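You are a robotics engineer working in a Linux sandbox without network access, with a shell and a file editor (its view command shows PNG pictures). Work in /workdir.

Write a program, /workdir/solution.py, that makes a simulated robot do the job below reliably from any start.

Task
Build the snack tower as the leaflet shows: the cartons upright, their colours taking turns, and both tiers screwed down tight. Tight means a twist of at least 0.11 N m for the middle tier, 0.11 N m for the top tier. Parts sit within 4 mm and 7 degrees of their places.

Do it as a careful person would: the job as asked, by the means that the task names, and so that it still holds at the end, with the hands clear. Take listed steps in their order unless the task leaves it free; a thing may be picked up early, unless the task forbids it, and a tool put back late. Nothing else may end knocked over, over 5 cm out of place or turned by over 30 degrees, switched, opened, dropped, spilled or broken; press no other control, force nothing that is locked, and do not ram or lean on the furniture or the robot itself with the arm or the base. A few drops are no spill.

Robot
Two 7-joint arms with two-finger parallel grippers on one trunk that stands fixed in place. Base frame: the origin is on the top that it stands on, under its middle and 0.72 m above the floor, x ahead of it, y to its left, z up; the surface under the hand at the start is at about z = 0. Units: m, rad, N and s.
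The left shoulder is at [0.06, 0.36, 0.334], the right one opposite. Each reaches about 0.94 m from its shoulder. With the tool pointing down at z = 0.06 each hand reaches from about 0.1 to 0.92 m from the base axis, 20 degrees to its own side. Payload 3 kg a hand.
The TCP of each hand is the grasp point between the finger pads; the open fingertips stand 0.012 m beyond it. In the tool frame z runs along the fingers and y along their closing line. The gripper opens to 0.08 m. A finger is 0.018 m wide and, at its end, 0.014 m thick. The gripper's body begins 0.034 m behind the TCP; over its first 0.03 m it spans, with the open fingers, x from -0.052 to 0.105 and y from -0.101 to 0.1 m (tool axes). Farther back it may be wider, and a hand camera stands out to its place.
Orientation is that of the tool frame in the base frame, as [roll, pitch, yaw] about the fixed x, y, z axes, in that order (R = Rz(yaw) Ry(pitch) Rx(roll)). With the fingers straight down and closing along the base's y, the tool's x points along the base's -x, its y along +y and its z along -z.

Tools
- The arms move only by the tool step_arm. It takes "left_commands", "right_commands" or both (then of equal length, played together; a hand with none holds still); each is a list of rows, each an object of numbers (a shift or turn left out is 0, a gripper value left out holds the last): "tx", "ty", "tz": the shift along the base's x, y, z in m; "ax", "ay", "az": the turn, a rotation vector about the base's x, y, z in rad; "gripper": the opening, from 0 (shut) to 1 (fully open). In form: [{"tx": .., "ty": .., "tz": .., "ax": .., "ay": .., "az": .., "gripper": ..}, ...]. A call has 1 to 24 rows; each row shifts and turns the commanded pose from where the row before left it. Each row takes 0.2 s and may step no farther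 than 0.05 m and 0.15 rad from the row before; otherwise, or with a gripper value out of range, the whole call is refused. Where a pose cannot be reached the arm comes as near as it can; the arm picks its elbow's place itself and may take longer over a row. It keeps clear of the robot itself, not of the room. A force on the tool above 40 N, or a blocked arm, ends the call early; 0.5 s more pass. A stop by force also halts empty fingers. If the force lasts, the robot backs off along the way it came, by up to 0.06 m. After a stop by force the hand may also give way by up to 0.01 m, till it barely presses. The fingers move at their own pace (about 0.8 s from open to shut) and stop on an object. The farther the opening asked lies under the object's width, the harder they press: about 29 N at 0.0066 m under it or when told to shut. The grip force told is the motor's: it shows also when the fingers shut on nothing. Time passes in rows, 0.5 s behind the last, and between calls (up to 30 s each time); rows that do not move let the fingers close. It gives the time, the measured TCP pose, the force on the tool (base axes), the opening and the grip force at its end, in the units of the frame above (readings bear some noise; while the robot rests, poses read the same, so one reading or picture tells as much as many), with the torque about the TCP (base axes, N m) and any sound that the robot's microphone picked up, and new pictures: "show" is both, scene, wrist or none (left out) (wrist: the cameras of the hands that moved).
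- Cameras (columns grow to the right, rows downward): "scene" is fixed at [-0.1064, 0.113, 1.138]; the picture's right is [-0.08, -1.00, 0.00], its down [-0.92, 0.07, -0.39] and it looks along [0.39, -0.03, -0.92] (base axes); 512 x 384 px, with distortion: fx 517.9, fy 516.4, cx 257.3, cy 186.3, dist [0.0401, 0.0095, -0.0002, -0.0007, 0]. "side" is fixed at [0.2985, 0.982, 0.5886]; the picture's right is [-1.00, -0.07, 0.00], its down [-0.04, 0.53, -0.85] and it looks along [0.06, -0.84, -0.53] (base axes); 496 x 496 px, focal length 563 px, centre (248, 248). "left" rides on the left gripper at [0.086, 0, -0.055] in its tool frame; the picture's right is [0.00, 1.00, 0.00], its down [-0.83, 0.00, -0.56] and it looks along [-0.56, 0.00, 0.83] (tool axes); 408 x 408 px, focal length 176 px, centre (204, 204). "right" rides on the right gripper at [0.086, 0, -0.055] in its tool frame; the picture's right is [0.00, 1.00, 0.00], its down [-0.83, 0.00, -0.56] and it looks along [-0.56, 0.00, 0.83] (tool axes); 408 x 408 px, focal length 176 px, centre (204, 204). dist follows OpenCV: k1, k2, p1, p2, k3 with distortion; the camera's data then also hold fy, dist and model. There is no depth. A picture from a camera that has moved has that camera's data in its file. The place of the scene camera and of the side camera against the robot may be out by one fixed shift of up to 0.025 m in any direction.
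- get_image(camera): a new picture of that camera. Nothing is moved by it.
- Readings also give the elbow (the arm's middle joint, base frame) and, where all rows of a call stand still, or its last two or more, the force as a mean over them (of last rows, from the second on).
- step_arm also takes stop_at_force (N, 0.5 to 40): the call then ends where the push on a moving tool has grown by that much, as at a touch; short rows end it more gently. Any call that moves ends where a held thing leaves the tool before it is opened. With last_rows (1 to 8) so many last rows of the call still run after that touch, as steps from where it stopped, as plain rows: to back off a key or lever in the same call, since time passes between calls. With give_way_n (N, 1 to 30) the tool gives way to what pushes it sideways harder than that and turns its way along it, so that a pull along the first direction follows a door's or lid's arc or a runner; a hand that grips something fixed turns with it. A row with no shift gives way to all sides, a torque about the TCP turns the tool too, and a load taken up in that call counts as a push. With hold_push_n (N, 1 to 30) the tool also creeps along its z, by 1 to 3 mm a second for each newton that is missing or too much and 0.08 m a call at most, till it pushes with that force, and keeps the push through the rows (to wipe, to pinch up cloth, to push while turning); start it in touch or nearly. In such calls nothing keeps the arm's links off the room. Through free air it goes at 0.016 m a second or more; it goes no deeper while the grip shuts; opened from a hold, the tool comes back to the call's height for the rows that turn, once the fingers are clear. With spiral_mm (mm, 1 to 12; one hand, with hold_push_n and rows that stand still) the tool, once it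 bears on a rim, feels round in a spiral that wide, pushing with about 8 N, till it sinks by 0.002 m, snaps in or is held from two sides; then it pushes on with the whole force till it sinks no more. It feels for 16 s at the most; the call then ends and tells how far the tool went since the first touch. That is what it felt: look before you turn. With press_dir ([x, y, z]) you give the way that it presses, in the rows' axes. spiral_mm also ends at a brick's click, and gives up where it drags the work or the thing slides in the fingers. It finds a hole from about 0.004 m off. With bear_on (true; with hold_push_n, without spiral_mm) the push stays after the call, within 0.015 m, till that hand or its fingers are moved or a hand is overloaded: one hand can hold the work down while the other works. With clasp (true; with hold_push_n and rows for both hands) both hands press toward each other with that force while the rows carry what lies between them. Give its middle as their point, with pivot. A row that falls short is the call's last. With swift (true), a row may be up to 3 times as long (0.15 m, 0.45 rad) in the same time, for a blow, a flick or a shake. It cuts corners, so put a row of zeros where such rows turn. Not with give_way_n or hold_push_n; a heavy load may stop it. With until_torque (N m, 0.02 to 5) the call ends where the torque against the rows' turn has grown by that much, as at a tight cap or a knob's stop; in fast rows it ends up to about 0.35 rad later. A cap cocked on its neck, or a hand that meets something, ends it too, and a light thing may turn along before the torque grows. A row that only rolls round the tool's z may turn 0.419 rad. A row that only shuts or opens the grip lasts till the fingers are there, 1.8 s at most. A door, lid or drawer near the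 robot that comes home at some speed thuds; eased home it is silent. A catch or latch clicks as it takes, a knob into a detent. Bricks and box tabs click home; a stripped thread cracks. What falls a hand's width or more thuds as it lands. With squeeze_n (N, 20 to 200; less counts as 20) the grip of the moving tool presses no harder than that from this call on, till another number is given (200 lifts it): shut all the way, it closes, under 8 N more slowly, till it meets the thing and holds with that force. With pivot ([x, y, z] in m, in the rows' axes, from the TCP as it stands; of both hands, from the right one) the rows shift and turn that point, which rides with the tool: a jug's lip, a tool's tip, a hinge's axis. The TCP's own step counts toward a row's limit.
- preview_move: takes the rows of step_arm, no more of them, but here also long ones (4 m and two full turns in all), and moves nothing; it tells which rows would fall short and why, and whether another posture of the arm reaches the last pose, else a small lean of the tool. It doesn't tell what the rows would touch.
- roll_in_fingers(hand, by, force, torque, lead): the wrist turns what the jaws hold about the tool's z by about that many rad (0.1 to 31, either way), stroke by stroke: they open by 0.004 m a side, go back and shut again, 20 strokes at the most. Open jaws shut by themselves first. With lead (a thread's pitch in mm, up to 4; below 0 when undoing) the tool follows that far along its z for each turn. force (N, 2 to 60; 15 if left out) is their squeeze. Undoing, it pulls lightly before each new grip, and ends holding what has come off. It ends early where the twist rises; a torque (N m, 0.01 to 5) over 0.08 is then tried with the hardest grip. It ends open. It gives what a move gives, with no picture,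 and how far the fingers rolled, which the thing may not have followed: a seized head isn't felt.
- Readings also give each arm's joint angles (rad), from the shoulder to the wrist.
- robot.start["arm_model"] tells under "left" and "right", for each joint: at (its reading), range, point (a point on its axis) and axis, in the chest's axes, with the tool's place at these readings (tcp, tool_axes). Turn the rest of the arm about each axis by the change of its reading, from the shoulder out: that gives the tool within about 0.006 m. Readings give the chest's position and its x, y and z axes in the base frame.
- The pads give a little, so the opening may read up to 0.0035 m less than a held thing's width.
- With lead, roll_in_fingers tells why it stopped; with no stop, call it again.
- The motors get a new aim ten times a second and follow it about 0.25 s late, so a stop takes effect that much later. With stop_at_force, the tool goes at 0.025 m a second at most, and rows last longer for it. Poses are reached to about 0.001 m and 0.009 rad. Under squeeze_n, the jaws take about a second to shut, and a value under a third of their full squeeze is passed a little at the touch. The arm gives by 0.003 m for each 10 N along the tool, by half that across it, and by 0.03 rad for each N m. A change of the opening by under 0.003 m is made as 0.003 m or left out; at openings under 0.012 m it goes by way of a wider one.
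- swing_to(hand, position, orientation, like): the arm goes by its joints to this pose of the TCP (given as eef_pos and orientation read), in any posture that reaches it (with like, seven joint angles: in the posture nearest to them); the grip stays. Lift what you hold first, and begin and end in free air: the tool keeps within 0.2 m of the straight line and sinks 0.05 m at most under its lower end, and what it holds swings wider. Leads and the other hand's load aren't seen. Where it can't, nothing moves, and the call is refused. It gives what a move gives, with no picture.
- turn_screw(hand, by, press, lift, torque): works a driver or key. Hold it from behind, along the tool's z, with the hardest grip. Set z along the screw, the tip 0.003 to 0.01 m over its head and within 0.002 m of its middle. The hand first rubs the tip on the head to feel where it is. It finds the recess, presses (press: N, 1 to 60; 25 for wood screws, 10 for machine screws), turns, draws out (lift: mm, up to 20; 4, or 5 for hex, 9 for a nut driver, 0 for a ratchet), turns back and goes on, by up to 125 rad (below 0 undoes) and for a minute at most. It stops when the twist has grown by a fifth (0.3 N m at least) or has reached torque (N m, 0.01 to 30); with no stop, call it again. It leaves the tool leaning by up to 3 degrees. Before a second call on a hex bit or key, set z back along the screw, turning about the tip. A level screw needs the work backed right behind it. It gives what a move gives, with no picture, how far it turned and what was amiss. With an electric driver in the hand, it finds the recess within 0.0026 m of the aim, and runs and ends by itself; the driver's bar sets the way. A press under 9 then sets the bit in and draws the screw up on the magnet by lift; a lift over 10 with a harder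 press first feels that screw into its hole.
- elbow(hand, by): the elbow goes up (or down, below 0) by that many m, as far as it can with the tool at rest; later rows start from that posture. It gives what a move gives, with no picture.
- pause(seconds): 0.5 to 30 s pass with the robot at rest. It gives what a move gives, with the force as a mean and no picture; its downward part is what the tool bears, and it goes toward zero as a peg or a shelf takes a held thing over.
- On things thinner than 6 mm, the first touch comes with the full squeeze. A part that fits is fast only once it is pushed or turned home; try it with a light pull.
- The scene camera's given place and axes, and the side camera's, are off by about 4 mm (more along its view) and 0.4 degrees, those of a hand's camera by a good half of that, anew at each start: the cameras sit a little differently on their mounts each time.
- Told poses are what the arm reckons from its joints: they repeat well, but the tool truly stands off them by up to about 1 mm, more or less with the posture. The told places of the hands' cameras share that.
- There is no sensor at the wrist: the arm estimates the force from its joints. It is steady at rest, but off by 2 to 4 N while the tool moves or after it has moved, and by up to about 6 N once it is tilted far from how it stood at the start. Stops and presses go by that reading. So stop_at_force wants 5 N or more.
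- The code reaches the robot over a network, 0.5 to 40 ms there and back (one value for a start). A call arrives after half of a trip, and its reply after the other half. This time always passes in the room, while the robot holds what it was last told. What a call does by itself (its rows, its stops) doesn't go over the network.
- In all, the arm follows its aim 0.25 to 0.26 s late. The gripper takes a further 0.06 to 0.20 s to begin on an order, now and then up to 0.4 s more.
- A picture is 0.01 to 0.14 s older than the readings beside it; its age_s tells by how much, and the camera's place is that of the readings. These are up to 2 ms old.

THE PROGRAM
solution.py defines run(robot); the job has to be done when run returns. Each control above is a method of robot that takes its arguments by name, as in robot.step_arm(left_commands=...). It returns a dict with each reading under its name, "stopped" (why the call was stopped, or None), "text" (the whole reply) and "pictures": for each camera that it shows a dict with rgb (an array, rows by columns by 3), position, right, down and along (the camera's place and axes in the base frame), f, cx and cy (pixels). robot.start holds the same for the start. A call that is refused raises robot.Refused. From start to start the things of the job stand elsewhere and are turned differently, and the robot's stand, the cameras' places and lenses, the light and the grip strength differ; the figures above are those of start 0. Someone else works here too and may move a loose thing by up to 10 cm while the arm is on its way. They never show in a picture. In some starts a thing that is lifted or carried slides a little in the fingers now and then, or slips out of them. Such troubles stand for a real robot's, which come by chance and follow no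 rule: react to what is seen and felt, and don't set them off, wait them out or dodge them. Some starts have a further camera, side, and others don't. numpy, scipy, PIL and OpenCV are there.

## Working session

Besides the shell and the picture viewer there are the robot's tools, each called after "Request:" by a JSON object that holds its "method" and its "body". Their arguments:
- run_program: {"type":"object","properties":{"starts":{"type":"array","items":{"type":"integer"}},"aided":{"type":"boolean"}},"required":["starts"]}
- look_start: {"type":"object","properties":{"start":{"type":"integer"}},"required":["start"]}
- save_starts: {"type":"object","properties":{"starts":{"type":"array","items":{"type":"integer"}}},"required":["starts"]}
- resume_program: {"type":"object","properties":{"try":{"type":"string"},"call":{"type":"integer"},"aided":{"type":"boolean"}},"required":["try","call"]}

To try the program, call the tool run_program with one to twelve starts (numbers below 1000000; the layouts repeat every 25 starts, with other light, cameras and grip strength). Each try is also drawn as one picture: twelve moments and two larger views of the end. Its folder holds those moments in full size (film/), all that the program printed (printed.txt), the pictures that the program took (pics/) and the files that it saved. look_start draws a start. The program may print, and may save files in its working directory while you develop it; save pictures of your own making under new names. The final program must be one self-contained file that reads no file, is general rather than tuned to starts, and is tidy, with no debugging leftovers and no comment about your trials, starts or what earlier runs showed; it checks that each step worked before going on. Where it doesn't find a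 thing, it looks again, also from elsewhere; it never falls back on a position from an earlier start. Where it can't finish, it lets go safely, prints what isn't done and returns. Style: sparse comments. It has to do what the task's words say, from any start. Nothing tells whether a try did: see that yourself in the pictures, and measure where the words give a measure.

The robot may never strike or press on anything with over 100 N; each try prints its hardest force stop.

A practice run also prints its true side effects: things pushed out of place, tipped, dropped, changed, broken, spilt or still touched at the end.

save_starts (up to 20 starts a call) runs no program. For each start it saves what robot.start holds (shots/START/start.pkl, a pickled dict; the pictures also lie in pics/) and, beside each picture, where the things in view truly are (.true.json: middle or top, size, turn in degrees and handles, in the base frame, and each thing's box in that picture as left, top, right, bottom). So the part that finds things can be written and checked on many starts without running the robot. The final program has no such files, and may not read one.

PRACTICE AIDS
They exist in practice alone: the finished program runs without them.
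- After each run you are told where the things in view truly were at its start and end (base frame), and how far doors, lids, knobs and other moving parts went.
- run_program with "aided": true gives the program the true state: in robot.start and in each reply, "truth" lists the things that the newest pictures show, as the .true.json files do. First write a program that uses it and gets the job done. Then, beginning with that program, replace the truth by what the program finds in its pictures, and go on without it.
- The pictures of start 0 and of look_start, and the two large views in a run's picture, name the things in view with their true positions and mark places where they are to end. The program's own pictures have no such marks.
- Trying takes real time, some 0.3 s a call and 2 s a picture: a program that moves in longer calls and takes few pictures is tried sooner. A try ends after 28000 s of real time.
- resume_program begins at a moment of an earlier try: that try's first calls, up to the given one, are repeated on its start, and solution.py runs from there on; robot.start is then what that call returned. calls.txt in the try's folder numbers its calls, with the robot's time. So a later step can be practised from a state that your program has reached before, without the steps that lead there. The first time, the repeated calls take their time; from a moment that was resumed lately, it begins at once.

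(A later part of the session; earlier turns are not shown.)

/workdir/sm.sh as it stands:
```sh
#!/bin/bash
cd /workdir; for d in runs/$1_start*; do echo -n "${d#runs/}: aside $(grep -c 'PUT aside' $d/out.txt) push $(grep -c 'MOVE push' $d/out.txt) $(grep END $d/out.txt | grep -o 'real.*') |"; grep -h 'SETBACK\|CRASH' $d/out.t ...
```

Request:
{"method": "run_program", "body": {"starts": [340,365,390,415,346,371,396,337,331,327,325,349], "aided": true}}

```text
start 340: the program ran to its end; ended at 622 s after 423 calls; force stops 0; side effects: none; picture: runs/040_start340/film.png
truly, at the start (base frame, m): gold tower base middle [0.316, 0.092, 0.062], turned -10.0 degrees; red biscuit carton middle [0.422, 0.591, 0.011], turned 140.0 degrees; teal biscuit carton middle [0.25, 0.507, 0.052], turned 84.0 degrees; red biscuit carton middle [0.416, 0.315, 0.052], turned 14.0 degrees; teal biscuit carton middle [0.303, 0.369, 0.052], turned 173.0 degrees; red biscuit carton middle [0.48, 0.331, 0.011], turned -176.0 degrees; teal biscuit carton middle [0.314, 0.273, 0.052], turned -176.0 degrees; pink sweet carton middle [0.365, 0.461, 0.036], turned 57.0 degrees; yellow sweet carton middle [0.234, 0.39, 0.036], turned 157.0 degrees; pink sweet carton middle [0.445, 0.478, 0.036], turned 110.0 degrees; yellow sweet carton middle [0.447, 0.549, 0.033], turned -91.0 degrees; purple ribbon hoop middle [0.392, -0.323, 0.019], turned 105.0 degrees; orange lollipop middle [0.177, -0.362, 0.007], turned -28.0 degrees; orange lollipop middle [0.238, -0.268, 0.015], turned -8.0 degrees; orange lollipop middle [0.421, -0.177, 0.015], turned 16.0 degrees; middle tier middle [0.234, -0.125, 0.047], turned -178.0 degrees
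truly, at the end (base frame, m): gold tower base middle [0.316, 0.093, 0.062], turned -12.0 degrees; red biscuit carton middle [0.422, 0.591, 0.011], turned 140.0 degrees; teal biscuit carton middle [0.25, 0.507, 0.052], turned 84.0 degrees; red biscuit carton middle [0.416, 0.315, 0.052], turned 14.0 degrees; teal biscuit carton middle [0.303, 0.369, 0.052], turned 173.0 degrees; red biscuit carton middle [0.48, 0.331, 0.011], turned -176.0 degrees; teal biscuit carton middle [0.314, 0.273, 0.052], turned -176.0 degrees; pink sweet carton middle [0.365, 0.461, 0.036], turned 57.0 degrees; yellow sweet carton middle [0.234, 0.39, 0.036], turned 157.0 degrees; pink sweet carton middle [0.445, 0.478, 0.036], turned 110.0 degrees; yellow sweet carton middle [0.447, 0.549, 0.033], turned -91.0 degrees; purple ribbon hoop middle [0.429, -0.153, 0.019], turned 90.0 degrees; orange lollipop middle [0.309, 0.106, 0.232], turned -128.0 degrees; orange lollipop middle [0.331, 0.089, 0.232], turned 56.0 degrees; orange lollipop middle [0.307, 0.083, 0.232], turned -4.0 degrees; middle tier middle [0.316, 0.093, 0.151], turned -144.0 degrees
The snack tower is built.

start 365: the program ran to its end; ended at 919 s after 601 calls; force stops 1, the hardest at 40 N; side effects: none; picture: runs/040_start365/film.png
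truly, at the start (base frame, m): gold tower base middle [0.316, 0.092, 0.062], turned -10.0 degrees; red biscuit carton middle [0.422, 0.591, 0.011], turned 140.0 degrees; teal biscuit carton middle [0.25, 0.507, 0.052], turned 84.0 degrees; red biscuit carton middle [0.416, 0.315, 0.052], turned 14.0 degrees; teal biscuit carton middle [0.303, 0.369, 0.052], turned 173.0 degrees; red biscuit carton middle [0.48, 0.331, 0.011], turned -176.0 degrees; teal biscuit carton middle [0.314, 0.273, 0.052], turned -176.0 degrees; pink sweet carton middle [0.365, 0.461, 0.036], turned 57.0 degrees; yellow sweet carton middle [0.234, 0.39, 0.036], turned 157.0 degrees; pink sweet carton middle [0.445, 0.478, 0.036], turned 110.0 degrees; yellow sweet carton middle [0.447, 0.549, 0.033], turned -91.0 degrees; purple ribbon hoop middle [0.392, -0.323, 0.019], turned 105.0 degrees; orange lollipop middle [0.177, -0.362, 0.007], turned -28.0 degrees; orange lollipop middle [0.238, -0.268, 0.015], turned -8.0 degrees; orange lollipop middle [0.421, -0.177, 0.015], turned 16.0 degrees; middle tier middle [0.234, -0.125, 0.047], turned -178.0 degrees
truly, at the end (base frame, m): gold tower base middle [0.316, 0.091, 0.062], turned -13.0 degrees; red biscuit carton middle [0.422, 0.591, 0.011], turned 140.0 degrees; teal biscuit carton middle [0.25, 0.507, 0.052], turned 84.0 degrees; red biscuit carton middle [0.416, 0.315, 0.052], turned 14.0 degrees; teal biscuit carton middle [0.303, 0.369, 0.052], turned 173.0 degrees; red biscuit carton middle [0.48, 0.331, 0.011], turned -176.0 degrees; teal biscuit carton middle [0.314, 0.273, 0.052], turned -176.0 degrees; pink sweet carton middle [0.365, 0.461, 0.036], turned 57.0 degrees; yellow sweet carton middle [0.234, 0.39, 0.036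], turned 157.0 degrees; pink sweet carton middle [0.445, 0.478, 0.036], turned 110.0 degrees; yellow sweet carton middle [0.447, 0.549, 0.033], turned -91.0 degrees; purple ribbon hoop middle [0.394, -0.322, 0.019], turned 106.0 degrees; orange lollipop middle [0.328, 0.098, 0.232], turned -168.0 degrees; orange lollipop middle [0.306, 0.095, 0.232], turned 132.0 degrees; orange lollipop middle [0.318, 0.076, 0.232], turned -71.0 degrees; middle tier middle [0.316, 0.091, 0.151], turned 152.0 degrees
The snack tower is built.

start 390: the program ran to its end; ended at 1084 s after 675 calls; force stops 0; side effects: none; picture: runs/040_start390/film.png
truly, at the start (base frame, m): gold tower base middle [0.316, 0.092, 0.062], turned -10.0 degrees; red biscuit carton middle [0.422, 0.591, 0.011], turned 140.0 degrees; teal biscuit carton middle [0.25, 0.507, 0.052], turned 84.0 degrees; red biscuit carton middle [0.416, 0.315, 0.052], turned 14.0 degrees; teal biscuit carton middle [0.303, 0.369, 0.052], turned 173.0 degrees; red biscuit carton middle [0.48, 0.331, 0.011], turned -176.0 degrees; teal biscuit carton middle [0.314, 0.273, 0.052], turned -176.0 degrees; pink sweet carton middle [0.365, 0.461, 0.036], turned 56.0 degrees; yellow sweet carton middle [0.234, 0.389, 0.036], turned 157.0 degrees; pink sweet carton middle [0.445, 0.478, 0.036], turned 110.0 degrees; yellow sweet carton middle [0.447, 0.549, 0.033], turned -91.0 degrees; purple ribbon hoop middle [0.392, -0.323, 0.019], turned 105.0 degrees; orange lollipop middle [0.177, -0.362, 0.007], turned -28.0 degrees; orange lollipop middle [0.238, -0.269, 0.015], turned -8.0 degrees; orange lollipop middle [0.421, -0.177, 0.015], turned 16.0 degrees; middle tier middle [0.234, -0.125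, 0.047], turned -178.0 degrees
truly, at the end (base frame, m): gold tower base middle [0.317, 0.092, 0.062], turned -12.0 degrees; red biscuit carton middle [0.422, 0.591, 0.011], turned 140.0 degrees; teal biscuit carton middle [0.25, 0.507, 0.052], turned 84.0 degrees; red biscuit carton middle [0.416, 0.315, 0.052], turned 14.0 degrees; teal biscuit carton middle [0.303, 0.369, 0.052], turned 173.0 degrees; red biscuit carton middle [0.48, 0.331, 0.011], turned -176.0 degrees; teal biscuit carton middle [0.314, 0.273, 0.052], turned -176.0 degrees; pink sweet carton middle [0.365, 0.461, 0.036], turned 56.0 degrees; yellow sweet carton middle [0.234, 0.389, 0.036], turned 157.0 degrees; pink sweet carton middle [0.445, 0.478, 0.036], turned 110.0 degrees; yellow sweet carton middle [0.447, 0.549, 0.033], turned -91.0 degrees; purple ribbon hoop middle [0.417, -0.142, 0.019], turned -151.0 degrees; orange lollipop middle [0.329, 0.089, 0.232], turned 125.0 degrees; orange lollipop middle [0.308, 0.084, 0.232], turned -116.0 degrees; orange lollipop middle [0.312, 0.107, 0.232], turned -174.0 degrees; middle tier middle [0.317, 0.092, 0.151], turned 93.0 degrees
The snack tower is built.

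start 415: the program ran to its end; ended at 1057 s after 663 calls; force stops 0; side effects: none; picture: runs/040_start415/film.png
truly, at the start (base frame, m): gold tower base middle [0.316, 0.092, 0.062], turned -10.0 degrees; red biscuit carton middle [0.422, 0.591, 0.011], turned 140.0 degrees; teal biscuit carton middle [0.25, 0.507, 0.052], turned 84.0 degrees; red biscuit carton middle [0.416, 0.315, 0.052], turned 14.0 degrees; teal biscuit carton middle [0.303, 0.369, 0.052], turned 173.0 degrees; red biscuit carton middle [0.48, 0.331, 0.011], turned -176.0 degrees; teal biscuit carton middle [0.314, 0.273, 0.052], turned -176.0 degrees; pink sweet carton middle [0.365, 0.461, 0.036], turned 56.0 degrees; yellow sweet carton middle [0.234, 0.389, 0.036], turned 157.0 degrees; pink sweet carton middle [0.445, 0.478, 0.036], turned 110.0 degrees; yellow sweet carton middle [0.447, 0.549, 0.033], turned -91.0 degrees; purple ribbon hoop middle [0.392, -0.323, 0.019], turned 105.0 degrees; orange lollipop middle [0.177, -0.362, 0.007], turned -28.0 degrees; orange lollipop middle [0.238, -0.269, 0.015], turned -8.0 degrees; orange lollipop middle [0.421, -0.177, 0.015], turned 16.0 degrees; middle tier middle [0.234, -0.125, 0.047], turned -178.0 degrees
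truly, at the end (base frame, m): gold tower base middle [0.317, 0.093, 0.062], turned -11.0 degrees; red biscuit carton middle [0.422, 0.591, 0.011], turned 140.0 degrees; teal biscuit carton middle [0.25, 0.507, 0.052], turned 84.0 degrees; red biscuit carton middle [0.416, 0.315, 0.052], turned 14.0 degrees; teal biscuit carton middle [0.303, 0.369, 0.052], turned 173.0 degrees; red biscuit carton middle [0.48, 0.331, 0.011], turned -176.0 degrees; teal biscuit carton middle [0.314, 0.273, 0.052], turned -176.0 degrees; pink sweet carton middle [0.365, 0.461, 0.036], turned 56.0 degrees; yellow sweet carton middle [0.234, 0.389, 0.036], turned 157.0 degrees; pink sweet carton middle [0.445, 0.478, 0.036], turned 110.0 degrees; yellow sweet carton middle [0.447, 0.549, 0.033], turned -91.0 degrees; purple ribbon hoop middle [0.398, -0.324, 0.019], turned 106.0 degrees; orange lollipop middle [0.329, 0.099, 0.232], turned -7.0 degrees; orange lollipop middle [0.313, 0.08, 0.232], turned 59.0 degrees; orange lollipop middle [0.304, 0.1, 0.232], turned -112.0 degrees; middle tier middle [0.317, 0.093, 0.151], turned 35.0 degrees
The snack tower is built.

start 346: the program ran to its end; ended at 669 s after 431 calls; force stops 0; side effects: none; picture: runs/040_start346/film.png
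truly, at the start (base frame, m): gold tower base middle [0.307, 0.07, 0.062], turned 88.0 degrees; red biscuit carton middle [0.417, 0.488, 0.052], turned -95.0 degrees; teal biscuit carton middle [0.198, 0.34, 0.017], turned -154.0 degrees; red biscuit carton middle [0.306, 0.564, 0.011], turned 1.0 degrees; teal biscuit carton middle [0.254, 0.377, 0.052], turned -106.0 degrees; red biscuit carton middle [0.145, 0.454, 0.024], turned -1.0 degrees; teal biscuit carton middle [0.326, 0.289, 0.052], turned 8.0 degrees; pink sweet carton middle [0.269, 0.441, 0.036], turned 101.0 degrees; yellow sweet carton middle [0.226, 0.252, 0.036], turned 82.0 degrees; pink sweet carton middle [0.339, 0.431, 0.036], turned -158.0 degrees; yellow sweet carton middle [0.3, 0.22, 0.036], turned 110.0 degrees; purple ribbon hoop middle [0.473, -0.371, 0.019], turned 127.0 degrees; orange lollipop middle [0.316, -0.37, 0.015], turned -173.0 degrees; orange lollipop middle [0.171, -0.398, 0.007], turned -11.0 degrees; orange lollipop middle [0.304, -0.281, 0.017], turned 9.0 degrees; middle tier middle [0.277, -0.186, 0.047], turned -174.0 degrees
truly, at the end (base frame, m): gold tower base middle [0.307, 0.069, 0.062], turned 86.0 degrees; red biscuit carton middle [0.417, 0.488, 0.052], turned -95.0 degrees; teal biscuit carton middle [0.198, 0.34, 0.017], turned -154.0 degrees; red biscuit carton middle [0.306, 0.564, 0.011], turned 1.0 degrees; teal biscuit carton middle [0.254, 0.377, 0.052], turned -106.0 degrees; red biscuit carton middle [0.145, 0.454, 0.024], turned -1.0 degrees; teal biscuit carton middle [0.326, 0.289, 0.052], turned 8.0 degrees; pink sweet carton middle [0.269, 0.441, 0.036], turned 101.0 degrees; yellow sweet carton middle [0.226, 0.252, 0.036], turned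 82.0 degrees; pink sweet carton middle [0.339, 0.431, 0.036], turned -158.0 degrees; yellow sweet carton middle [0.3, 0.22, 0.036], turned 110.0 degrees; purple ribbon hoop middle [0.473, -0.371, 0.019], turned 127.0 degrees; orange lollipop middle [0.305, 0.082, 0.232], turned -83.0 degrees; orange lollipop middle [0.318, 0.064, 0.232], turned -35.0 degrees; orange lollipop middle [0.295, 0.06, 0.232], turned -86.0 degrees; middle tier middle [0.307, 0.069, 0.151], turned 103.0 degrees
The snack tower is built.

start 371: the program ran to its end; ended at 691 s after 434 calls; force stops 0; side effects: none; picture: runs/040_start371/film.png
truly, at the start (base frame, m): gold tower base middle [0.307, 0.07, 0.062], turned 88.0 degrees; red biscuit carton middle [0.417, 0.488, 0.052], turned -95.0 degrees; teal biscuit carton middle [0.198, 0.34, 0.017], turned -154.0 degrees; red biscuit carton middle [0.306, 0.564, 0.011], turned 1.0 degrees; teal biscuit carton middle [0.254, 0.377, 0.052], turned -106.0 degrees; red biscuit carton middle [0.145, 0.454, 0.024], turned -1.0 degrees; teal biscuit carton middle [0.326, 0.289, 0.052], turned 8.0 degrees; pink sweet carton middle [0.269, 0.441, 0.036], turned 101.0 degrees; yellow sweet carton middle [0.226, 0.252, 0.036], turned 82.0 degrees; pink sweet carton middle [0.339, 0.431, 0.036], turned -158.0 degrees; yellow sweet carton middle [0.3, 0.22, 0.036], turned 110.0 degrees; purple ribbon hoop middle [0.473, -0.371, 0.019], turned 127.0 degrees; orange lollipop middle [0.316, -0.37, 0.015], turned -173.0 degrees; orange lollipop middle [0.171, -0.398, 0.007], turned -11.0 degrees; orange lollipop middle [0.304, -0.281, 0.017], turned 9.0 degrees; middle tier middle [0.277, -0.186, 0.047], turned -174.0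 degrees
truly, at the end (base frame, m): gold tower base middle [0.308, 0.07, 0.062], turned 77.0 degrees; red biscuit carton middle [0.417, 0.488, 0.052], turned -95.0 degrees; teal biscuit carton middle [0.198, 0.34, 0.017], turned -154.0 degrees; red biscuit carton middle [0.306, 0.564, 0.011], turned 1.0 degrees; teal biscuit carton middle [0.254, 0.377, 0.052], turned -106.0 degrees; red biscuit carton middle [0.145, 0.454, 0.024], turned -1.0 degrees; teal biscuit carton middle [0.326, 0.289, 0.052], turned 8.0 degrees; pink sweet carton middle [0.269, 0.441, 0.036], turned 101.0 degrees; yellow sweet carton middle [0.226, 0.252, 0.036], turned 82.0 degrees; pink sweet carton middle [0.339, 0.431, 0.036], turned -158.0 degrees; yellow sweet carton middle [0.3, 0.22, 0.036], turned 110.0 degrees; purple ribbon hoop middle [0.472, -0.372, 0.019], turned 127.0 degrees; orange lollipop middle [0.321, 0.062, 0.232], turned 74.0 degrees; orange lollipop middle [0.295, 0.063, 0.232], turned 158.0 degrees; orange lollipop middle [0.311, 0.082, 0.232], turned -127.0 degrees; middle tier middle [0.308, 0.07, 0.151], turned 33.0 degrees
The snack tower is built.

start 396: the program ran to its end; ended at 696 s after 465 calls; force stops 0; side effects: none; picture: runs/040_start396/film.png
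truly, at the start (base frame, m): gold tower base middle [0.307, 0.07, 0.062], turned 88.0 degrees; red biscuit carton middle [0.417, 0.488, 0.052], turned -95.0 degrees; teal biscuit carton middle [0.198, 0.34, 0.017], turned -154.0 degrees; red biscuit carton middle [0.306, 0.564, 0.011], turned 1.0 degrees; teal biscuit carton middle [0.254, 0.377, 0.052], turned -106.0 degrees; red biscuit carton middle [0.145, 0.454, 0.024], turned -1.0 degrees; teal biscuit carton middle [0.326, 0.289, 0.052], turned 8.0 degrees; pink sweet carton middle [0.269, 0.441, 0.036], turned 101.0 degrees; yellow sweet carton middle [0.226, 0.252, 0.036], turned 82.0 degrees; pink sweet carton middle [0.339, 0.431, 0.036], turned -158.0 degrees; yellow sweet carton middle [0.3, 0.22, 0.036], turned 110.0 degrees; purple ribbon hoop middle [0.473, -0.371, 0.019], turned 127.0 degrees; orange lollipop middle [0.316, -0.37, 0.015], turned -173.0 degrees; orange lollipop middle [0.171, -0.398, 0.007], turned -11.0 degrees; orange lollipop middle [0.304, -0.281, 0.017], turned 9.0 degrees; middle tier middle [0.277, -0.186, 0.047], turned -174.0 degrees
truly, at the end (base frame, m): gold tower base middle [0.307, 0.07, 0.062], turned 81.0 degrees; red biscuit carton middle [0.417, 0.488, 0.052], turned -95.0 degrees; teal biscuit carton middle [0.198, 0.34, 0.017], turned -154.0 degrees; red biscuit carton middle [0.306, 0.564, 0.011], turned 1.0 degrees; teal biscuit carton middle [0.254, 0.377, 0.052], turned -106.0 degrees; red biscuit carton middle [0.145, 0.454, 0.024], turned -1.0 degrees; teal biscuit carton middle [0.326, 0.289, 0.052], turned 8.0 degrees; pink sweet carton middle [0.269, 0.441, 0.036], turned 101.0 degrees; yellow sweet carton middle [0.226, 0.252, 0.036], turned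 82.0 degrees; pink sweet carton middle [0.339, 0.431, 0.036], turned -158.0 degrees; yellow sweet carton middle [0.3, 0.22, 0.036], turned 110.0 degrees; purple ribbon hoop middle [0.473, -0.371, 0.019], turned 127.0 degrees; orange lollipop middle [0.292, 0.073, 0.232], turned -12.0 degrees; orange lollipop middle [0.316, 0.081, 0.232], turned -143.0 degrees; orange lollipop middle [0.315, 0.058, 0.232], turned 57.0 degrees; middle tier middle [0.307, 0.07, 0.151], turned -141.0 degrees
The snack tower is built.

start 337: the program ran to its end; ended at 520 s after 322 calls; force stops 0; side effects: none; picture: runs/040_start337/film.png
truly, at the start (base frame, m): gold tower base middle [0.344, 0.114, 0.062], turned -87.0 degrees; red biscuit carton middle [0.247, 0.449, 0.052], turned 164.0 degrees; teal biscuit carton middle [0.345, 0.541, 0.052], turned 101.0 degrees; red biscuit carton middle [0.427, 0.316, 0.052], turned -87.0 degrees; teal biscuit carton middle [0.37, 0.43, 0.052], turned -118.0 degrees; red biscuit carton middle [0.339, 0.335, 0.052], turned -120.0 degrees; teal biscuit carton middle [0.445, 0.477, 0.052], turned 143.0 degrees; pink sweet carton middle [0.28, 0.593, 0.019], turned 22.0 degrees; yellow sweet carton middle [0.247, 0.379, 0.036], turned 59.0 degrees; pink sweet carton middle [0.238, 0.311, 0.036], turned -124.0 degrees; yellow sweet carton middle [0.261, 0.218, 0.009], turned 169.0 degrees; purple ribbon hoop middle [0.526, -0.263, 0.019], turned 177.0 degrees; orange lollipop middle [0.25, -0.374, 0.007], turned -82.0 degrees; orange lollipop middle [0.184, -0.295, 0.007], turned -48.0 degrees; orange lollipop middle [0.296, -0.277, 0.015], turned 179.0 degrees; middle tier middle [0.237, -0.107, 0.047], turned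 -65.0 degrees
truly, at the end (base frame, m): gold tower base middle [0.344, 0.114, 0.062], turned -90.0 degrees; red biscuit carton middle [0.247, 0.449, 0.052], turned 164.0 degrees; teal biscuit carton middle [0.345, 0.541, 0.052], turned 101.0 degrees; red biscuit carton middle [0.427, 0.316, 0.052], turned -87.0 degrees; teal biscuit carton middle [0.37, 0.43, 0.052], turned -118.0 degrees; red biscuit carton middle [0.339, 0.335, 0.052], turned -120.0 degrees; teal biscuit carton middle [0.445, 0.477, 0.052], turned 143.0 degrees; pink sweet carton middle [0.28, 0.593, 0.019], turned 22.0 degrees; yellow sweet carton middle [0.247, 0.379, 0.036], turned 59.0 degrees; pink sweet carton middle [0.238, 0.311, 0.036], turned -124.0 degrees; yellow sweet carton middle [0.261, 0.218, 0.009], turned 169.0 degrees; purple ribbon hoop middle [0.526, -0.263, 0.019], turned 177.0 degrees; orange lollipop middle [0.349, 0.127, 0.232], turned -32.0 degrees; orange lollipop middle [0.33, 0.111, 0.232], turned 71.0 degrees; orange lollipop middle [0.352, 0.101, 0.232], turned -66.0 degrees; middle tier middle [0.344, 0.114, 0.151], turned -133.0 degrees
The snack tower is built.

start 331: the program ran to its end; ended at 460 s after 313 calls; force stops 0; side effects: none; picture: runs/040_start331/film.png
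truly, at the start (base frame, m): gold tower base middle [0.316, -0.083, 0.062], turned -180.0 degrees; red biscuit carton middle [0.446, 0.149, 0.052], turned -111.0 degrees; teal biscuit carton middle [0.226, 0.401, 0.011], turned -138.0 degrees; red biscuit carton middle [0.31, 0.287, 0.052], turned -149.0 degrees; teal biscuit carton middle [0.179, 0.092, 0.024], turned 5.0 degrees; red biscuit carton middle [0.394, 0.207, 0.052], turned -113.0 degrees; teal biscuit carton middle [0.379, 0.118, 0.052], turned -89.0 degrees; pink sweet carton middle [0.329, 0.203, 0.036], turned 175.0 degrees; yellow sweet carton middle [0.217, 0.231, 0.009], turned 55.0 degrees; pink sweet carton middle [0.379, 0.036, 0.009], turned -127.0 degrees; yellow sweet carton middle [0.213, 0.281, 0.009], turned 83.0 degrees; purple ribbon hoop middle [0.489, -0.56, 0.017], turned -146.0 degrees; orange lollipop middle [0.323, -0.481, 0.015], turned 3.0 degrees; orange lollipop middle [0.172, -0.445, 0.013], turned 169.0 degrees; orange lollipop middle [0.346, -0.623, 0.007], turned 162.0 degrees; middle tier middle [0.243, -0.314, 0.047], turned 94.0 degrees
truly, at the end (base frame, m): gold tower base middle [0.316, -0.084, 0.062], turned 176.0 degrees; red biscuit carton middle [0.446, 0.149, 0.052], turned -111.0 degrees; teal biscuit carton middle [0.226, 0.401, 0.011], turned -138.0 degrees; red biscuit carton middle [0.31, 0.287, 0.052], turned -149.0 degrees; teal biscuit carton middle [0.179, 0.092, 0.024], turned 5.0 degrees; red biscuit carton middle [0.394, 0.207, 0.052], turned -113.0 degrees; teal biscuit carton middle [0.379, 0.118, 0.052], turned -89.0 degrees; pink sweet carton middle [0.329, 0.203, 0.036], turned 175.0 degrees; yellow sweet carton middle [0.217, 0.231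, 0.009], turned 55.0 degrees; pink sweet carton middle [0.379, 0.036, 0.009], turned -127.0 degrees; yellow sweet carton middle [0.213, 0.281, 0.009], turned 83.0 degrees; purple ribbon hoop middle [0.488, -0.56, 0.017], turned -146.0 degrees; orange lollipop middle [0.309, -0.071, 0.232], turned -146.0 degrees; orange lollipop middle [0.331, -0.084, 0.232], turned -145.0 degrees; orange lollipop middle [0.309, -0.093, 0.232], turned 77.0 degrees; middle tier middle [0.316, -0.084, 0.151], turned 11.0 degrees
The snack tower is built.

start 327: the program ran to its end; ended at 526 s after 365 calls; force stops 0; side effects: none; picture: runs/040_start327/film.png
truly, at the start (base frame, m): gold tower base middle [0.343, -0.095, 0.062], turned 162.0 degrees; red biscuit carton middle [0.341, 0.076, 0.052], turned -152.0 degrees; teal biscuit carton middle [0.332, 0.31, 0.052], turned 33.0 degrees; red biscuit carton middle [0.507, 0.077, 0.039], turned -98.0 degrees; teal biscuit carton middle [0.49, 0.424, 0.024], turned 74.0 degrees; red biscuit carton middle [0.437, 0.276, 0.052], turned -111.0 degrees; teal biscuit carton middle [0.261, 0.145, 0.052], turned 87.0 degrees; pink sweet carton middle [0.36, 0.151, 0.036], turned 88.0 degrees; yellow sweet carton middle [0.251, 0.25, 0.036], turned -97.0 degrees; pink sweet carton middle [0.304, 0.147, 0.036], turned -56.0 degrees; yellow sweet carton middle [0.207, 0.108, 0.009], turned 60.0 degrees; purple ribbon hoop middle [0.506, -0.518, 0.019], turned -4.0 degrees; orange lollipop middle [0.353, -0.517, 0.015], turned 176.0 degrees; orange lollipop middle [0.156, -0.498, 0.007], turned -20.0 degrees; orange lollipop middle [0.216, -0.489, 0.007], turned -49.0 degrees; middle tier middle [0.316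, -0.318, 0.047], turned -3.0 degrees
truly, at the end (base frame, m): gold tower base middle [0.342, -0.095, 0.062], turned 160.0 degrees; red biscuit carton middle [0.341, 0.076, 0.052], turned -152.0 degrees; teal biscuit carton middle [0.332, 0.31, 0.052], turned 33.0 degrees; red biscuit carton middle [0.507, 0.077, 0.039], turned -98.0 degrees; teal biscuit carton middle [0.49, 0.424, 0.024], turned 74.0 degrees; red biscuit carton middle [0.437, 0.276, 0.052], turned -111.0 degrees; teal biscuit carton middle [0.261, 0.145, 0.052], turned 87.0 degrees; pink sweet carton middle [0.36, 0.151, 0.036], turned 88.0 degrees; yellow sweet carton middle [0.251, 0.25, 0.036], turned -97.0 degrees; pink sweet carton middle [0.304, 0.147, 0.036], turned -56.0 degrees; yellow sweet carton middle [0.207, 0.108, 0.009], turned 60.0 degrees; purple ribbon hoop middle [0.506, -0.518, 0.019], turned -4.0 degrees; orange lollipop middle [0.358, -0.096, 0.232], turned 171.0 degrees; orange lollipop middle [0.336, -0.106, 0.232], turned -131.0 degrees; orange lollipop middle [0.334, -0.083, 0.232], turned 168.0 degrees; middle tier middle [0.342, -0.095, 0.151], turned 86.0 degrees
The snack tower is built.

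start 325: the program ran to its end; ended at 473 s after 317 calls; force stops 0; side effects: none; picture: runs/040_start325/film.png
truly, at the start (base frame, m): gold tower base middle [0.325, 0.135, 0.062], turned -92.0 degrees; red biscuit carton middle [0.438, 0.47, 0.052], turned -13.0 degrees; teal biscuit carton middle [0.176, 0.532, 0.024], turned 14.0 degrees; red biscuit carton middle [0.416, 0.393, 0.052], turned 110.0 degrees; teal biscuit carton middle [0.32, 0.357, 0.052], turned 26.0 degrees; red biscuit carton middle [0.539, 0.446, 0.024], turned 106.0 degrees; teal biscuit carton middle [0.427, 0.31, 0.052], turned 38.0 degrees; pink sweet carton middle [0.324, 0.506, 0.036], turned 44.0 degrees; yellow sweet carton middle [0.263, 0.287, 0.036], turned 89.0 degrees; pink sweet carton middle [0.409, 0.531, 0.036], turned -10.0 degrees; yellow sweet carton middle [0.307, 0.423, 0.036], turned -148.0 degrees; purple ribbon hoop middle [0.464, -0.385, 0.019], turned -162.0 degrees; orange lollipop middle [0.199, -0.289, 0.007], turned -26.0 degrees; orange lollipop middle [0.44, -0.25, 0.015], turned -167.0 degrees; orange lollipop middle [0.326, -0.369, 0.012], turned -172.0 degrees; middle tier middle [0.309, -0.08, 0.047], turned -94.0 degrees
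truly, at the end (base frame, m): gold tower base middle [0.323, 0.137, 0.062], turned -160.0 degrees; red biscuit carton middle [0.438, 0.47, 0.052], turned -13.0 degrees; teal biscuit carton middle [0.176, 0.532, 0.024], turned 14.0 degrees; red biscuit carton middle [0.416, 0.393, 0.052], turned 110.0 degrees; teal biscuit carton middle [0.32, 0.357, 0.052], turned 26.0 degrees; red biscuit carton middle [0.539, 0.446, 0.024], turned 106.0 degrees; teal biscuit carton middle [0.427, 0.31, 0.052], turned 38.0 degrees; pink sweet carton middle [0.324, 0.506, 0.036], turned 44.0 degrees; yellow sweet carton middle [0.263, 0.287, 0.036], turned 89.0 degrees; pink sweet carton middle [0.409, 0.531, 0.036], turned -10.0 degrees; yellow sweet carton middle [0.307, 0.423, 0.036], turned -148.0 degrees; purple ribbon hoop middle [0.464, -0.385, 0.019], turned -162.0 degrees; orange lollipop middle [0.335, 0.139, 0.232], turned -130.0 degrees; orange lollipop middle [0.315, 0.146, 0.232], turned -172.0 degrees; orange lollipop middle [0.317, 0.124, 0.232], turned 152.0 degrees; middle tier middle [0.323, 0.137, 0.151], turned -40.0 degrees
The snack tower is built.

start 349: the program ran to its end; ended at 581 s after 377 calls; force stops 0; side effects: none; picture: runs/040_start349/film.png
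truly, at the start (base frame, m): gold tower base middle [0.354, 0.027, 0.062], turned 11.0 degrees; red biscuit carton middle [0.46, 0.446, 0.052], turned 111.0 degrees; teal biscuit carton middle [0.39, 0.418, 0.052], turned -178.0 degrees; red biscuit carton middle [0.435, 0.239, 0.052], turned -90.0 degrees; teal biscuit carton middle [0.348, 0.339, 0.052], turned 84.0 degrees; red biscuit carton middle [0.426, 0.367, 0.052], turned -148.0 degrees; teal biscuit carton middle [0.193, 0.165, 0.011], turned 123.0 degrees; pink sweet carton middle [0.207, 0.347, 0.009], turned -63.0 degrees; yellow sweet carton middle [0.375, 0.263, 0.036], turned 1.0 degrees; pink sweet carton middle [0.286, 0.421, 0.036], turned -42.0 degrees; yellow sweet carton middle [0.299, 0.178, 0.036], turned -144.0 degrees; purple ribbon hoop middle [0.46, -0.454, 0.017], turned -72.0 degrees; orange lollipop middle [0.24, -0.347, 0.015], turned -177.0 degrees; orange lollipop middle [0.297, -0.368, 0.015], turned 13.0 degrees; orange lollipop middle [0.222, -0.403, 0.01], turned -15.0 degrees; middle tier middle [0.251, -0.189, 0.047], turned -175.0 degrees
truly, at the end (base frame, m): gold tower base middle [0.353, 0.028, 0.062], turned 5.0 degrees; red biscuit carton middle [0.46, 0.446, 0.052], turned 111.0 degrees; teal biscuit carton middle [0.39, 0.418, 0.052], turned -178.0 degrees; red biscuit carton middle [0.435, 0.239, 0.052], turned -90.0 degrees; teal biscuit carton middle [0.348, 0.339, 0.052], turned 84.0 degrees; red biscuit carton middle [0.426, 0.367, 0.052], turned -148.0 degrees; teal biscuit carton middle [0.193, 0.165, 0.011], turned 123.0 degrees; pink sweet carton middle [0.207, 0.347, 0.009], turned -63.0 degrees; yellow sweet carton middle [0.375, 0.263, 0.036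], turned 1.0 degrees; pink sweet carton middle [0.286, 0.421, 0.036], turned -42.0 degrees; yellow sweet carton middle [0.299, 0.178, 0.036], turned -144.0 degrees; purple ribbon hoop middle [0.46, -0.454, 0.017], turned -72.0 degrees; orange lollipop middle [0.362, 0.036, 0.232], turned -179.0 degrees; orange lollipop middle [0.34, 0.035, 0.232], turned 34.0 degrees; orange lollipop middle [0.355, 0.015, 0.232], turned -90.0 degrees; middle tier middle [0.353, 0.028, 0.151], turned 52.0 degrees
The snack tower is built.
```

```bash
cd /workdir && ./sm.sh 040; for s in 340 365 390 415 346; do echo == $s; grep -E "MOVE|SETBACK" runs/040_start$s/out.txt | cut -c1-150; done; grep -n "STOP" runs/040_start365/out.txt | grep -v "changed by as\|torque" | cut -c1-220
```

```text
040_start325: aside 2 push 0 real 809 cpu 28 |
040_start327: aside 0 push 0 real 860 cpu 35 | 1 it hangs otherwise than thought 2 the hole is not seen from two si 1 the stick did not go in 2 things are not where they were 
040_start331: aside 1 push 0 real 787 cpu 37 | 1 things are not where they were 
040_start337: aside 2 push 0 real 831 cpu 30 | 2 the hole is not seen from two si 1 things are not where they were 
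040_start340: aside 2 push 0 real 1002 cpu 45 | 1 the grasp missed 
040_start346: aside 1 push 0 real 1072 cpu 49 | 1 it did not go in 1 the grasp missed 1 the stick did not go in 4 things are not where they were 
040_start349: aside 2 push 0 real 879 cpu 33 | 2 things are not where they were 
040_start365: aside 4 push 2 real 1439 cpu 79 | 1 it did not go in 2 it hangs otherwise than thought 1 stopped (left hand): the held th 2 the grasp missed 1 things are not where they were 
040_start371: aside 2 push 0 real 1088 cpu 61 | 1 the grasp missed 3 things are not where they were 
040_start390: aside 2 push 1 real 1603 cpu 70 | 2 it hangs otherwise than thought 2 the grasp missed 3 things are not where they were 
040_start396: aside 2 push 0 real 1085 cpu 43 | 1 the stick did not go in 3 things are not where they were 
040_start415: aside 1 push 1 real 1631 cpu 77 | 2 it hangs otherwise than thought 2 stopped (left hand): the held th 2 the grasp missed 3 things are not where they were 
== 340
MOVE seat middle[ 0.232 -0.124  0.008] lean 0 -> [0.315 0.093 0.116] lean 0 left cost 0.1 w30 tilt 0/0 [0.0s] real 88
MOVE seat top[ 0.523 -0.108  0.008] lean 8 -> [0.315 0.094 0.182] lean 0 right cost 0.1 w40 tilt 8/0 [0.0s] real 216
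MOVE seat lollipop[ 0.428 -0.202  0.019] lean 82 -> [0.309 0.106 0.266] lean 0 right cost 1.4 w21 tilt 10/72 [0.3s] real 352
MOVE rake lollipop[0.309 0.102 0.258] lean 0 -> [ 0.196 -0.349  0.057] lean 33 left cost 3.2 w21 tilt 0/33 [5.1s] real 441
MOVE roll lollipop[ 0.234 -0.295  0.019] lean 82 -> [ 0.205 -0.288  0.019] lean 82 left cost 5.0 w0 tilt 30/30 [1.3s] real 589
MOVE seat lollipop[ 0.219 -0.29   0.019] lean 82 -> [0.328 0.092 0.266] lean 0 left cost 4.3 w21 tilt 10/91 [0.3s] real 636
MOVE aside hoop[ 0.385 -0.324  0.008] lean 0 -> [ 0.42  -0.154  0.008] lean 0 right cost 0.6 w2 tilt 0/0 [0.8s] real 725
MOVE aside lollipop[ 0.181 -0.33   0.011] lean 84 -> [ 0.43  -0.171  0.022] lean 82 left cost 8.5 w4 tilt 20/21 [1.2s] real 777
SETBACK the grasp missed
MOVE aside lollipop[ 0.171 -0.34   0.01 ] lean 83 -> [ 0.58  -0.314  0.014] lean 82 right cost 7.4 w4 tilt 10/11 [0.8s] real 815
MOVE seat lollipop[ 0.551 -0.343  0.011] lean 81 -> [0.309 0.106 0.266] lean 0 left cost 3.1 w21 tilt 40/44 [0.5s] real 887
== 365
MOVE seat middle[ 0.233 -0.125  0.009] lean 0 -> [0.317 0.092 0.116] lean 0 left cost 0.1 w30 tilt 0/0 [0.0s] real 71
MOVE seat top[ 0.523 -0.109  0.008] lean 8 -> [0.316 0.092 0.182] lean 0 right cost 0.1 w40 tilt 8/0 [0.0s] real 204
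MOVE seat lollipop[ 0.428 -0.203  0.019] lean 82 -> [0.326 0.098 0.266] lean 0 right cost 1.8 w21 tilt 0/82 [0.3s] real 335
MOVE rake lollipop[0.324 0.101 0.258] lean 0 -> [ 0.197 -0.349  0.057] lean 33 left cost 3.2 w21 tilt 0/33 [4.9s] real 439
SETBACK it hangs otherwise than thought
MOVE roll lollipop[ 0.235 -0.294  0.019] lean 82 -> [ 0.205 -0.287  0.019] lean 82 left cost 5.5 w0 tilt 30/30 [1.4s] real 642
MOVE aside lollipop[ 0.152 -0.252  0.011] lean 82 -> [ 0.45  -0.127  0.022] lean 82 left cost 4.3 w21 tilt 20/20 [0.8s] real 693
SETBACK it did not go in
SETBACK stopped (left hand): the held thing left the tool; the commanded pose is now the measured one
MOVE aside lollipop[ 0.661 -0.085  0.012] lean 82 -> [ 0.58  -0.15   0.014] lean 82 right cost 4.7 w21 tilt 20/20 [2.3s] real 757
MOVE seat lollipop[ 0.44  -0.13   0.018] lean 82 -> [0.326 0.098 0.266] lean 0 right cost 2.1 w21 tilt 0/82 [0.4s] real 807
MOVE aside lollipop[ 0.21  -0.324  0.011] lean 82 -> [ 0.42  -0.11   0.022] lean 82 left cost 11.2 w4 tilt 20/20 [2.8s] real 905
SETBACK the grasp missed
MOVE rake lollipop[0.313 0.077 0.258] lean 0 -> [ 0.206 -0.34   0.065] lean 15 left cost 2.9 w21 tilt 10/19 [4.3s] real 950
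SETBACK things are not where they were
MOVE push lollipop[ 0.208 -0.325  0.011] lean 82 -> [ 0.206 -0.355  0.011] lean 82 left cost 14.1 w0 tilt 20/20 [5.5s] real 966
MOVE rake lollipop[0.325 0.099 0.258] lean 0 -> [ 0.21  -0.364  0.068] lean 0 left cost 2.8 w21 tilt 10/10 [4.0s] real 1010
SETBACK it hangs otherwise than thought
MOVE push lollipop[ 0.21  -0.333  0.011] lean 83 -> [ 0.209 -0.363  0.011] lean 83 left cost 14.9 w0 tilt 20/20 [4.1s] real 1196
MOVE aside lollipop[ 0.212 -0.361  0.011] lean 83 -> [ 0.44  -0.13   0.022] lean 82 right cost 6.6 w4 tilt 0/1 [0.9s] real 1237
SETBACK the grasp missed
MOVE aside lollipop[ 0.192 -0.376  0.011] lean 82 -> [ 0.44  -0.13   0.022] lean 82 right cost 8.7 w4 tilt 0/0 [2.8s] real 1276
MOVE seat lollipop[ 0.425 -0.095  0.019] lean 82 -> [0.326 0.098 0.266] lean 0 left cost 2.4 w21 tilt 10/72 [0.2s] real 1330
== 390
MOVE seat middle[ 0.234 -0.125  0.008] lean 0 -> [0.317 0.092 0.116] lean 0 left cost 0.1 w30 tilt 0/0 [0.0s] real 77
MOVE seat top[ 0.525 -0.109  0.008] lean 8 -> [0.316 0.092 0.182] lean 0 right cost 0.1 w40 tilt 8/0 [0.0s] real 202
SETBACK things are not where they were
MOVE seat top[ 0.601 -0.139  0.001] lean 0 -> [0.316 0.092 0.182] lean 0 right cost 0.2 w40 tilt 0/0 [0.0s] real 228
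MOVE seat lollipop[ 0.429 -0.203  0.019] lean 82 -> [0.313 0.104 0.266] lean 0 right cost 1.4 w21 tilt 10/72 [0.3s] real 358
MOVE roll lollipop[ 0.235 -0.296  0.019] lean 82 -> [ 0.206 -0.289  0.019] lean 82 left cost 5.4 w0 tilt 30/30 [1.6s] real 444
MOVE seat lollipop[ 0.219 -0.291  0.019] lean 83 -> [0.331 0.089 0.266] lean 0 right cost 4.8 w21 tilt 0/83 [0.4s] real 492
MOVE rake lollipop[0.327 0.087 0.258] lean 0 -> [ 0.197 -0.349  0.057] lean 33 left cost 3.2 w21 tilt 0/33 [3.5s] real 599
SETBACK it hangs otherwise than thought
MOVE rake lollipop[0.304 0.083 0.258] lean 0 -> [ 0.208 -0.365  0.068] lean 0 left cost 2.8 w21 tilt 10/10 [3.7s] real 804
SETBACK it hangs otherwise than thought
MOVE aside lollipop[ 0.238 -0.33   0.021] lean 77 -> [ 0.42  -0.109  0.022] lean 82 left cost 9.5 w4 tilt 30/35 [0.6s] real 990
SETBACK the grasp missed
MOVE roll lollipop[ 0.237 -0.331  0.019] lean 78 -> [ 0.207 -0.326  0.019] lean 78 right cost 11.1 w0 tilt 15/15 [1.5s] real 1019
MOVE aside hoop[ 0.387 -0.325  0.009] lean 0 -> [ 0.42  -0.149  0.008] lean 0 right cost 0.6 w2 tilt 0/0 [0.9s] real 1070
MOVE aside lollipop[ 0.223 -0.332  0.02 ] lean 77 -> [ 0.563 -0.319  0.014] lean 82 right cost 10.4 w4 tilt 20/24 [0.6s] real 1115
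SETBACK the grasp missed
MOVE roll lollipop[ 0.206 -0.336  0.011] lean 83 -> [ 0.181 -0.35   0.019] lean 83 left cost 12.1 w0 tilt 30/30 [1.4s] real 1155
MOVE push lollipop[ 0.191 -0.345  0.012] lean 82 -> [ 0.194 -0.375  0.012] lean 82 left cost 9.6 w0 tilt 28/28 [3.3s] real 1206
MOVE roll lollipop[ 0.191 -0.345  0.013] lean 81 -> [ 0.217 -0.331  0.005] lean 81 left cost 13.1 w0 tilt 33/33 [1.5s] real 1254
MOVE aside lollipop[ 0.205 -0.337  0.011] lean 83 -> [ 0.4   -0.149  0.022] lean 82 left cost 9.5 w21 tilt 20/20 [0.7s] real 1290
MOVE seat lollipop[ 0.43  -0.166  0.019] lean 82 -> [0.331 0.089 0.266] lean 0 right cost 2.1 w21 tilt 20/62 [0.4s] real 1338
SETBACK things are not where they were
SETBACK things are not where they were
== 415
MOVE seat middle[ 0.234 -0.125  0.008] lean 0 -> [0.317 0.092 0.117] lean 0 left cost 0.1 w30 tilt 0/0 [0.0s] real 73
SETBACK stopped (left hand): the held thing left the tool; the commanded pose is now the measured one
MOVE seat middle[ 0.237 -0.129  0.01 ] lean 0 -> [0.317 0.092 0.117] lean 0 left cost 0.1 w30 tilt 0/0 [0.0s] real 120
MOVE seat top[ 0.525 -0.11   0.008] lean 7 -> [0.317 0.093 0.182] lean 0 right cost 0.1 w40 tilt 7/0 [0.0s] real 247
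MOVE seat lollipop[ 0.429 -0.203  0.019] lean 82 -> [0.307 0.1   0.266] lean 0 right cost 1.4 w21 tilt 10/72 [0.3s] real 393
MOVE rake lollipop[0.309 0.098 0.258] lean 0 -> [ 0.197 -0.349  0.057] lean 33 left cost 3.2 w21 tilt 0/33 [5.3s] real 498
SETBACK stopped (left hand): the held thing left the tool; the commanded pose is now the measured one
MOVE seat lollipop[ 0.329 -0.229  0.02 ] lean 82 -> [0.307 0.1   0.266] lean 0 right cost 1.5 w21 tilt 10/72 [0.4s] real 591
MOVE roll lollipop[ 0.235 -0.296  0.018] lean 82 -> [ 0.206 -0.289  0.018] lean 82 left cost 5.4 w0 tilt 30/30 [1.7s] real 690
MOVE seat lollipop[ 0.221 -0.291  0.019] lean 83 -> [0.33  0.097 0.266] lean 0 right cost 5.5 w21 tilt 0/83 [0.4s] real 748
MOVE aside lollipop[ 0.21  -0.323  0.012] lean 82 -> [ 0.44  -0.115  0.022] lean 82 left cost 10.7 w4 tilt 30/30 [2.3s] real 860
SETBACK the grasp missed
MOVE rake lollipop[0.331 0.1   0.258] lean 0 -> [ 0.208 -0.354  0.068] lean 0 left cost 2.7 w21 tilt 10/10 [5.4s] real 905
SETBACK it hangs otherwise than thought
MOVE rake lollipop[0.317 0.076 0.258] lean 0 -> [ 0.204 -0.34   0.063] lean 21 left cost 3.0 w21 tilt 0/21 [3.6s] real 1094
SETBACK it hangs otherwise than thought
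MOVE aside lollipop[ 0.239 -0.324  0.021] lean 77 -> [ 0.44  -0.115  0.022] lean 82 left cost 8.5 w4 tilt 10/15 [0.7s] real 1277
SETBACK the grasp missed
MOVE roll lollipop[ 0.238 -0.324  0.02 ] lean 77 -> [ 0.21  -0.315  0.02 ] lean 77 left cost 13.3 w0 tilt 15/15 [1.7s] real 1329
SETBACK things are not where they were
MOVE roll lollipop[ 0.226 -0.322  0.019] lean 75 -> [ 0.196 -0.32   0.023] lean 75 left cost 14.1 w0 tilt 21/21 [1.6s] real 1339
SETBACK things are not where they were
MOVE aside lollipop[ 0.226 -0.322  0.02 ] lean 75 -> [ 0.44  -0.115  0.022] lean 82 right cost 9.5 w4 tilt 10/16 [1.3s] real 1362
SETBACK things are not where they were
MOVE push lollipop[ 0.227 -0.322  0.019] lean 75 -> [ 0.23  -0.352  0.019] lean 75 left cost 6.4 w0 tilt 20/20 [4.3s] real 1394
MOVE aside lollipop[ 0.231 -0.349  0.022] lean 74 -> [ 0.47  -0.132  0.022] lean 82 right cost 7.2 w4 tilt 0/8 [0.8s] real 1440
MOVE seat lollipop[ 0.495 -0.115  0.019] lean 83 -> [0.33  0.097 0.266] lean 0 left cost 1.9 w21 tilt 10/73 [0.2s] real 1511
== 346
MOVE seat middle[ 0.277 -0.188  0.008] lean 0 -> [0.307 0.068 0.116] lean 0 left cost 0.1 w30 tilt 0/0 [0.0s] real 90
SETBACK it did not go in
MOVE seat top[ 0.458 -0.145  0.009] lean 0 -> [0.307 0.067 0.182] lean 0 right cost 0.0 w40 tilt 0/0 [0.0s] real 257
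SETBACK things are not where they were
MOVE seat top[ 0.458 -0.144  0.008] lean 0 -> [0.307 0.067 0.182] lean 0 right cost 0.1 w40 tilt 0/0 [0.0s] real 271
MOVE seat lollipop[ 0.309 -0.306  0.038] lean 63 -> [0.295 0.06  0.266] lean 0 left cost 1.9 w21 tilt 0/63 [0.4s] real 408
SETBACK things are not where they were
MOVE roll lollipop[ 0.312 -0.344  0.019] lean 82 -> [ 0.342 -0.343  0.019] lean 82 left cost 3.5 w0 tilt 0/0 [1.3s] real 421
MOVE seat lollipop[ 0.329 -0.346  0.021] lean 82 -> [0.306 0.081 0.266] lean 0 right cost 1.9 w21 tilt 20/62 [0.5s] real 462
SETBACK things are not where they were
MOVE seat lollipop[ 0.329 -0.346  0.019] lean 82 -> [0.306 0.081 0.266] lean 0 right cost 2.0 w21 tilt 10/72 [0.4s] real 485
MOVE aside lollipop[ 0.309 -0.309  0.026] lean 63 -> [ 0.43  -0.186  0.022] lean 82 right cost 9.3 w4 tilt 40/24 [0.9s] real 585
SETBACK things are not where they were
MOVE aside lollipop[ 0.309 -0.305  0.015] lean 96 -> [ 0.4   -0.168  0.022] lean 82 right cost 5.6 w4 tilt 30/18 [0.9s] real 600
SETBACK the grasp missed
MOVE seat lollipop[ 0.338 -0.19   0.018] lean 83 -> [0.319 0.061 0.266] lean 0 right cost 2.0 w21 tilt 0/83 [0.3s] real 630
MOVE rake lollipop[0.316 0.059 0.258] lean 0 -> [ 0.201 -0.412  0.047] lean 47 right cost 3.4 w21 tilt 0/47 [6.1s] real 736
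SETBACK the stick did not go in
MOVE aside lollipop[ 0.208 -0.432  0.011] lean 82 -> [ 0.39  -0.186  0.022] lean 82 left cost 7.1 w4 tilt 10/10 [0.8s] real 907
MOVE seat lollipop[ 0.349 -0.191  0.019] lean 85 -> [0.319 0.061 0.266] lean 0 right cost 2.2 w21 tilt 10/75 [0.2s] real 967
283:   275 428.9 step l n4 by(-0.4 1.5 -21.0|-0.2 -0.1 0.1) e(1.0 -8.1 18.7|-0.8 -0.3 0.2) F[1.8, 0.3, -1.7] Tz -0.08 z51.3 w19.5 STOP  row 4 (left hand): the arm was blocked (forearm on somethin
288:   278 434.6 swin l dq 0.04 e(3.6 1.4 -4.2) q[ 0.6  0.5  0.2  1.9  0.2  0.9 -2.3] z138.9 w0.0 STOP eft hand): the held thing left the tool; the commanded pose 
406:   382 611.9 step l n15 by(-2.0 -35.1 0.9|0.2 0.1 -0.1) e(-0.3 10.9 1.9|-0.3 -0.1 0.1) F[1.8, 1.0, -1.2] Tz -0.1 z29.2 w8.0 STOP  row 13 (left hand): the force on the tool passed its limit 
542:   507 801.5 step r n1 g0.0 e(0.5 -0.1 2.7|0.1 0.1 0.0) F[0.4, 1.3, 2.2] Tz 0.06 z18.2 w0.0 STOP  row 1 (right hand): the held thing left the tool; the comma
```

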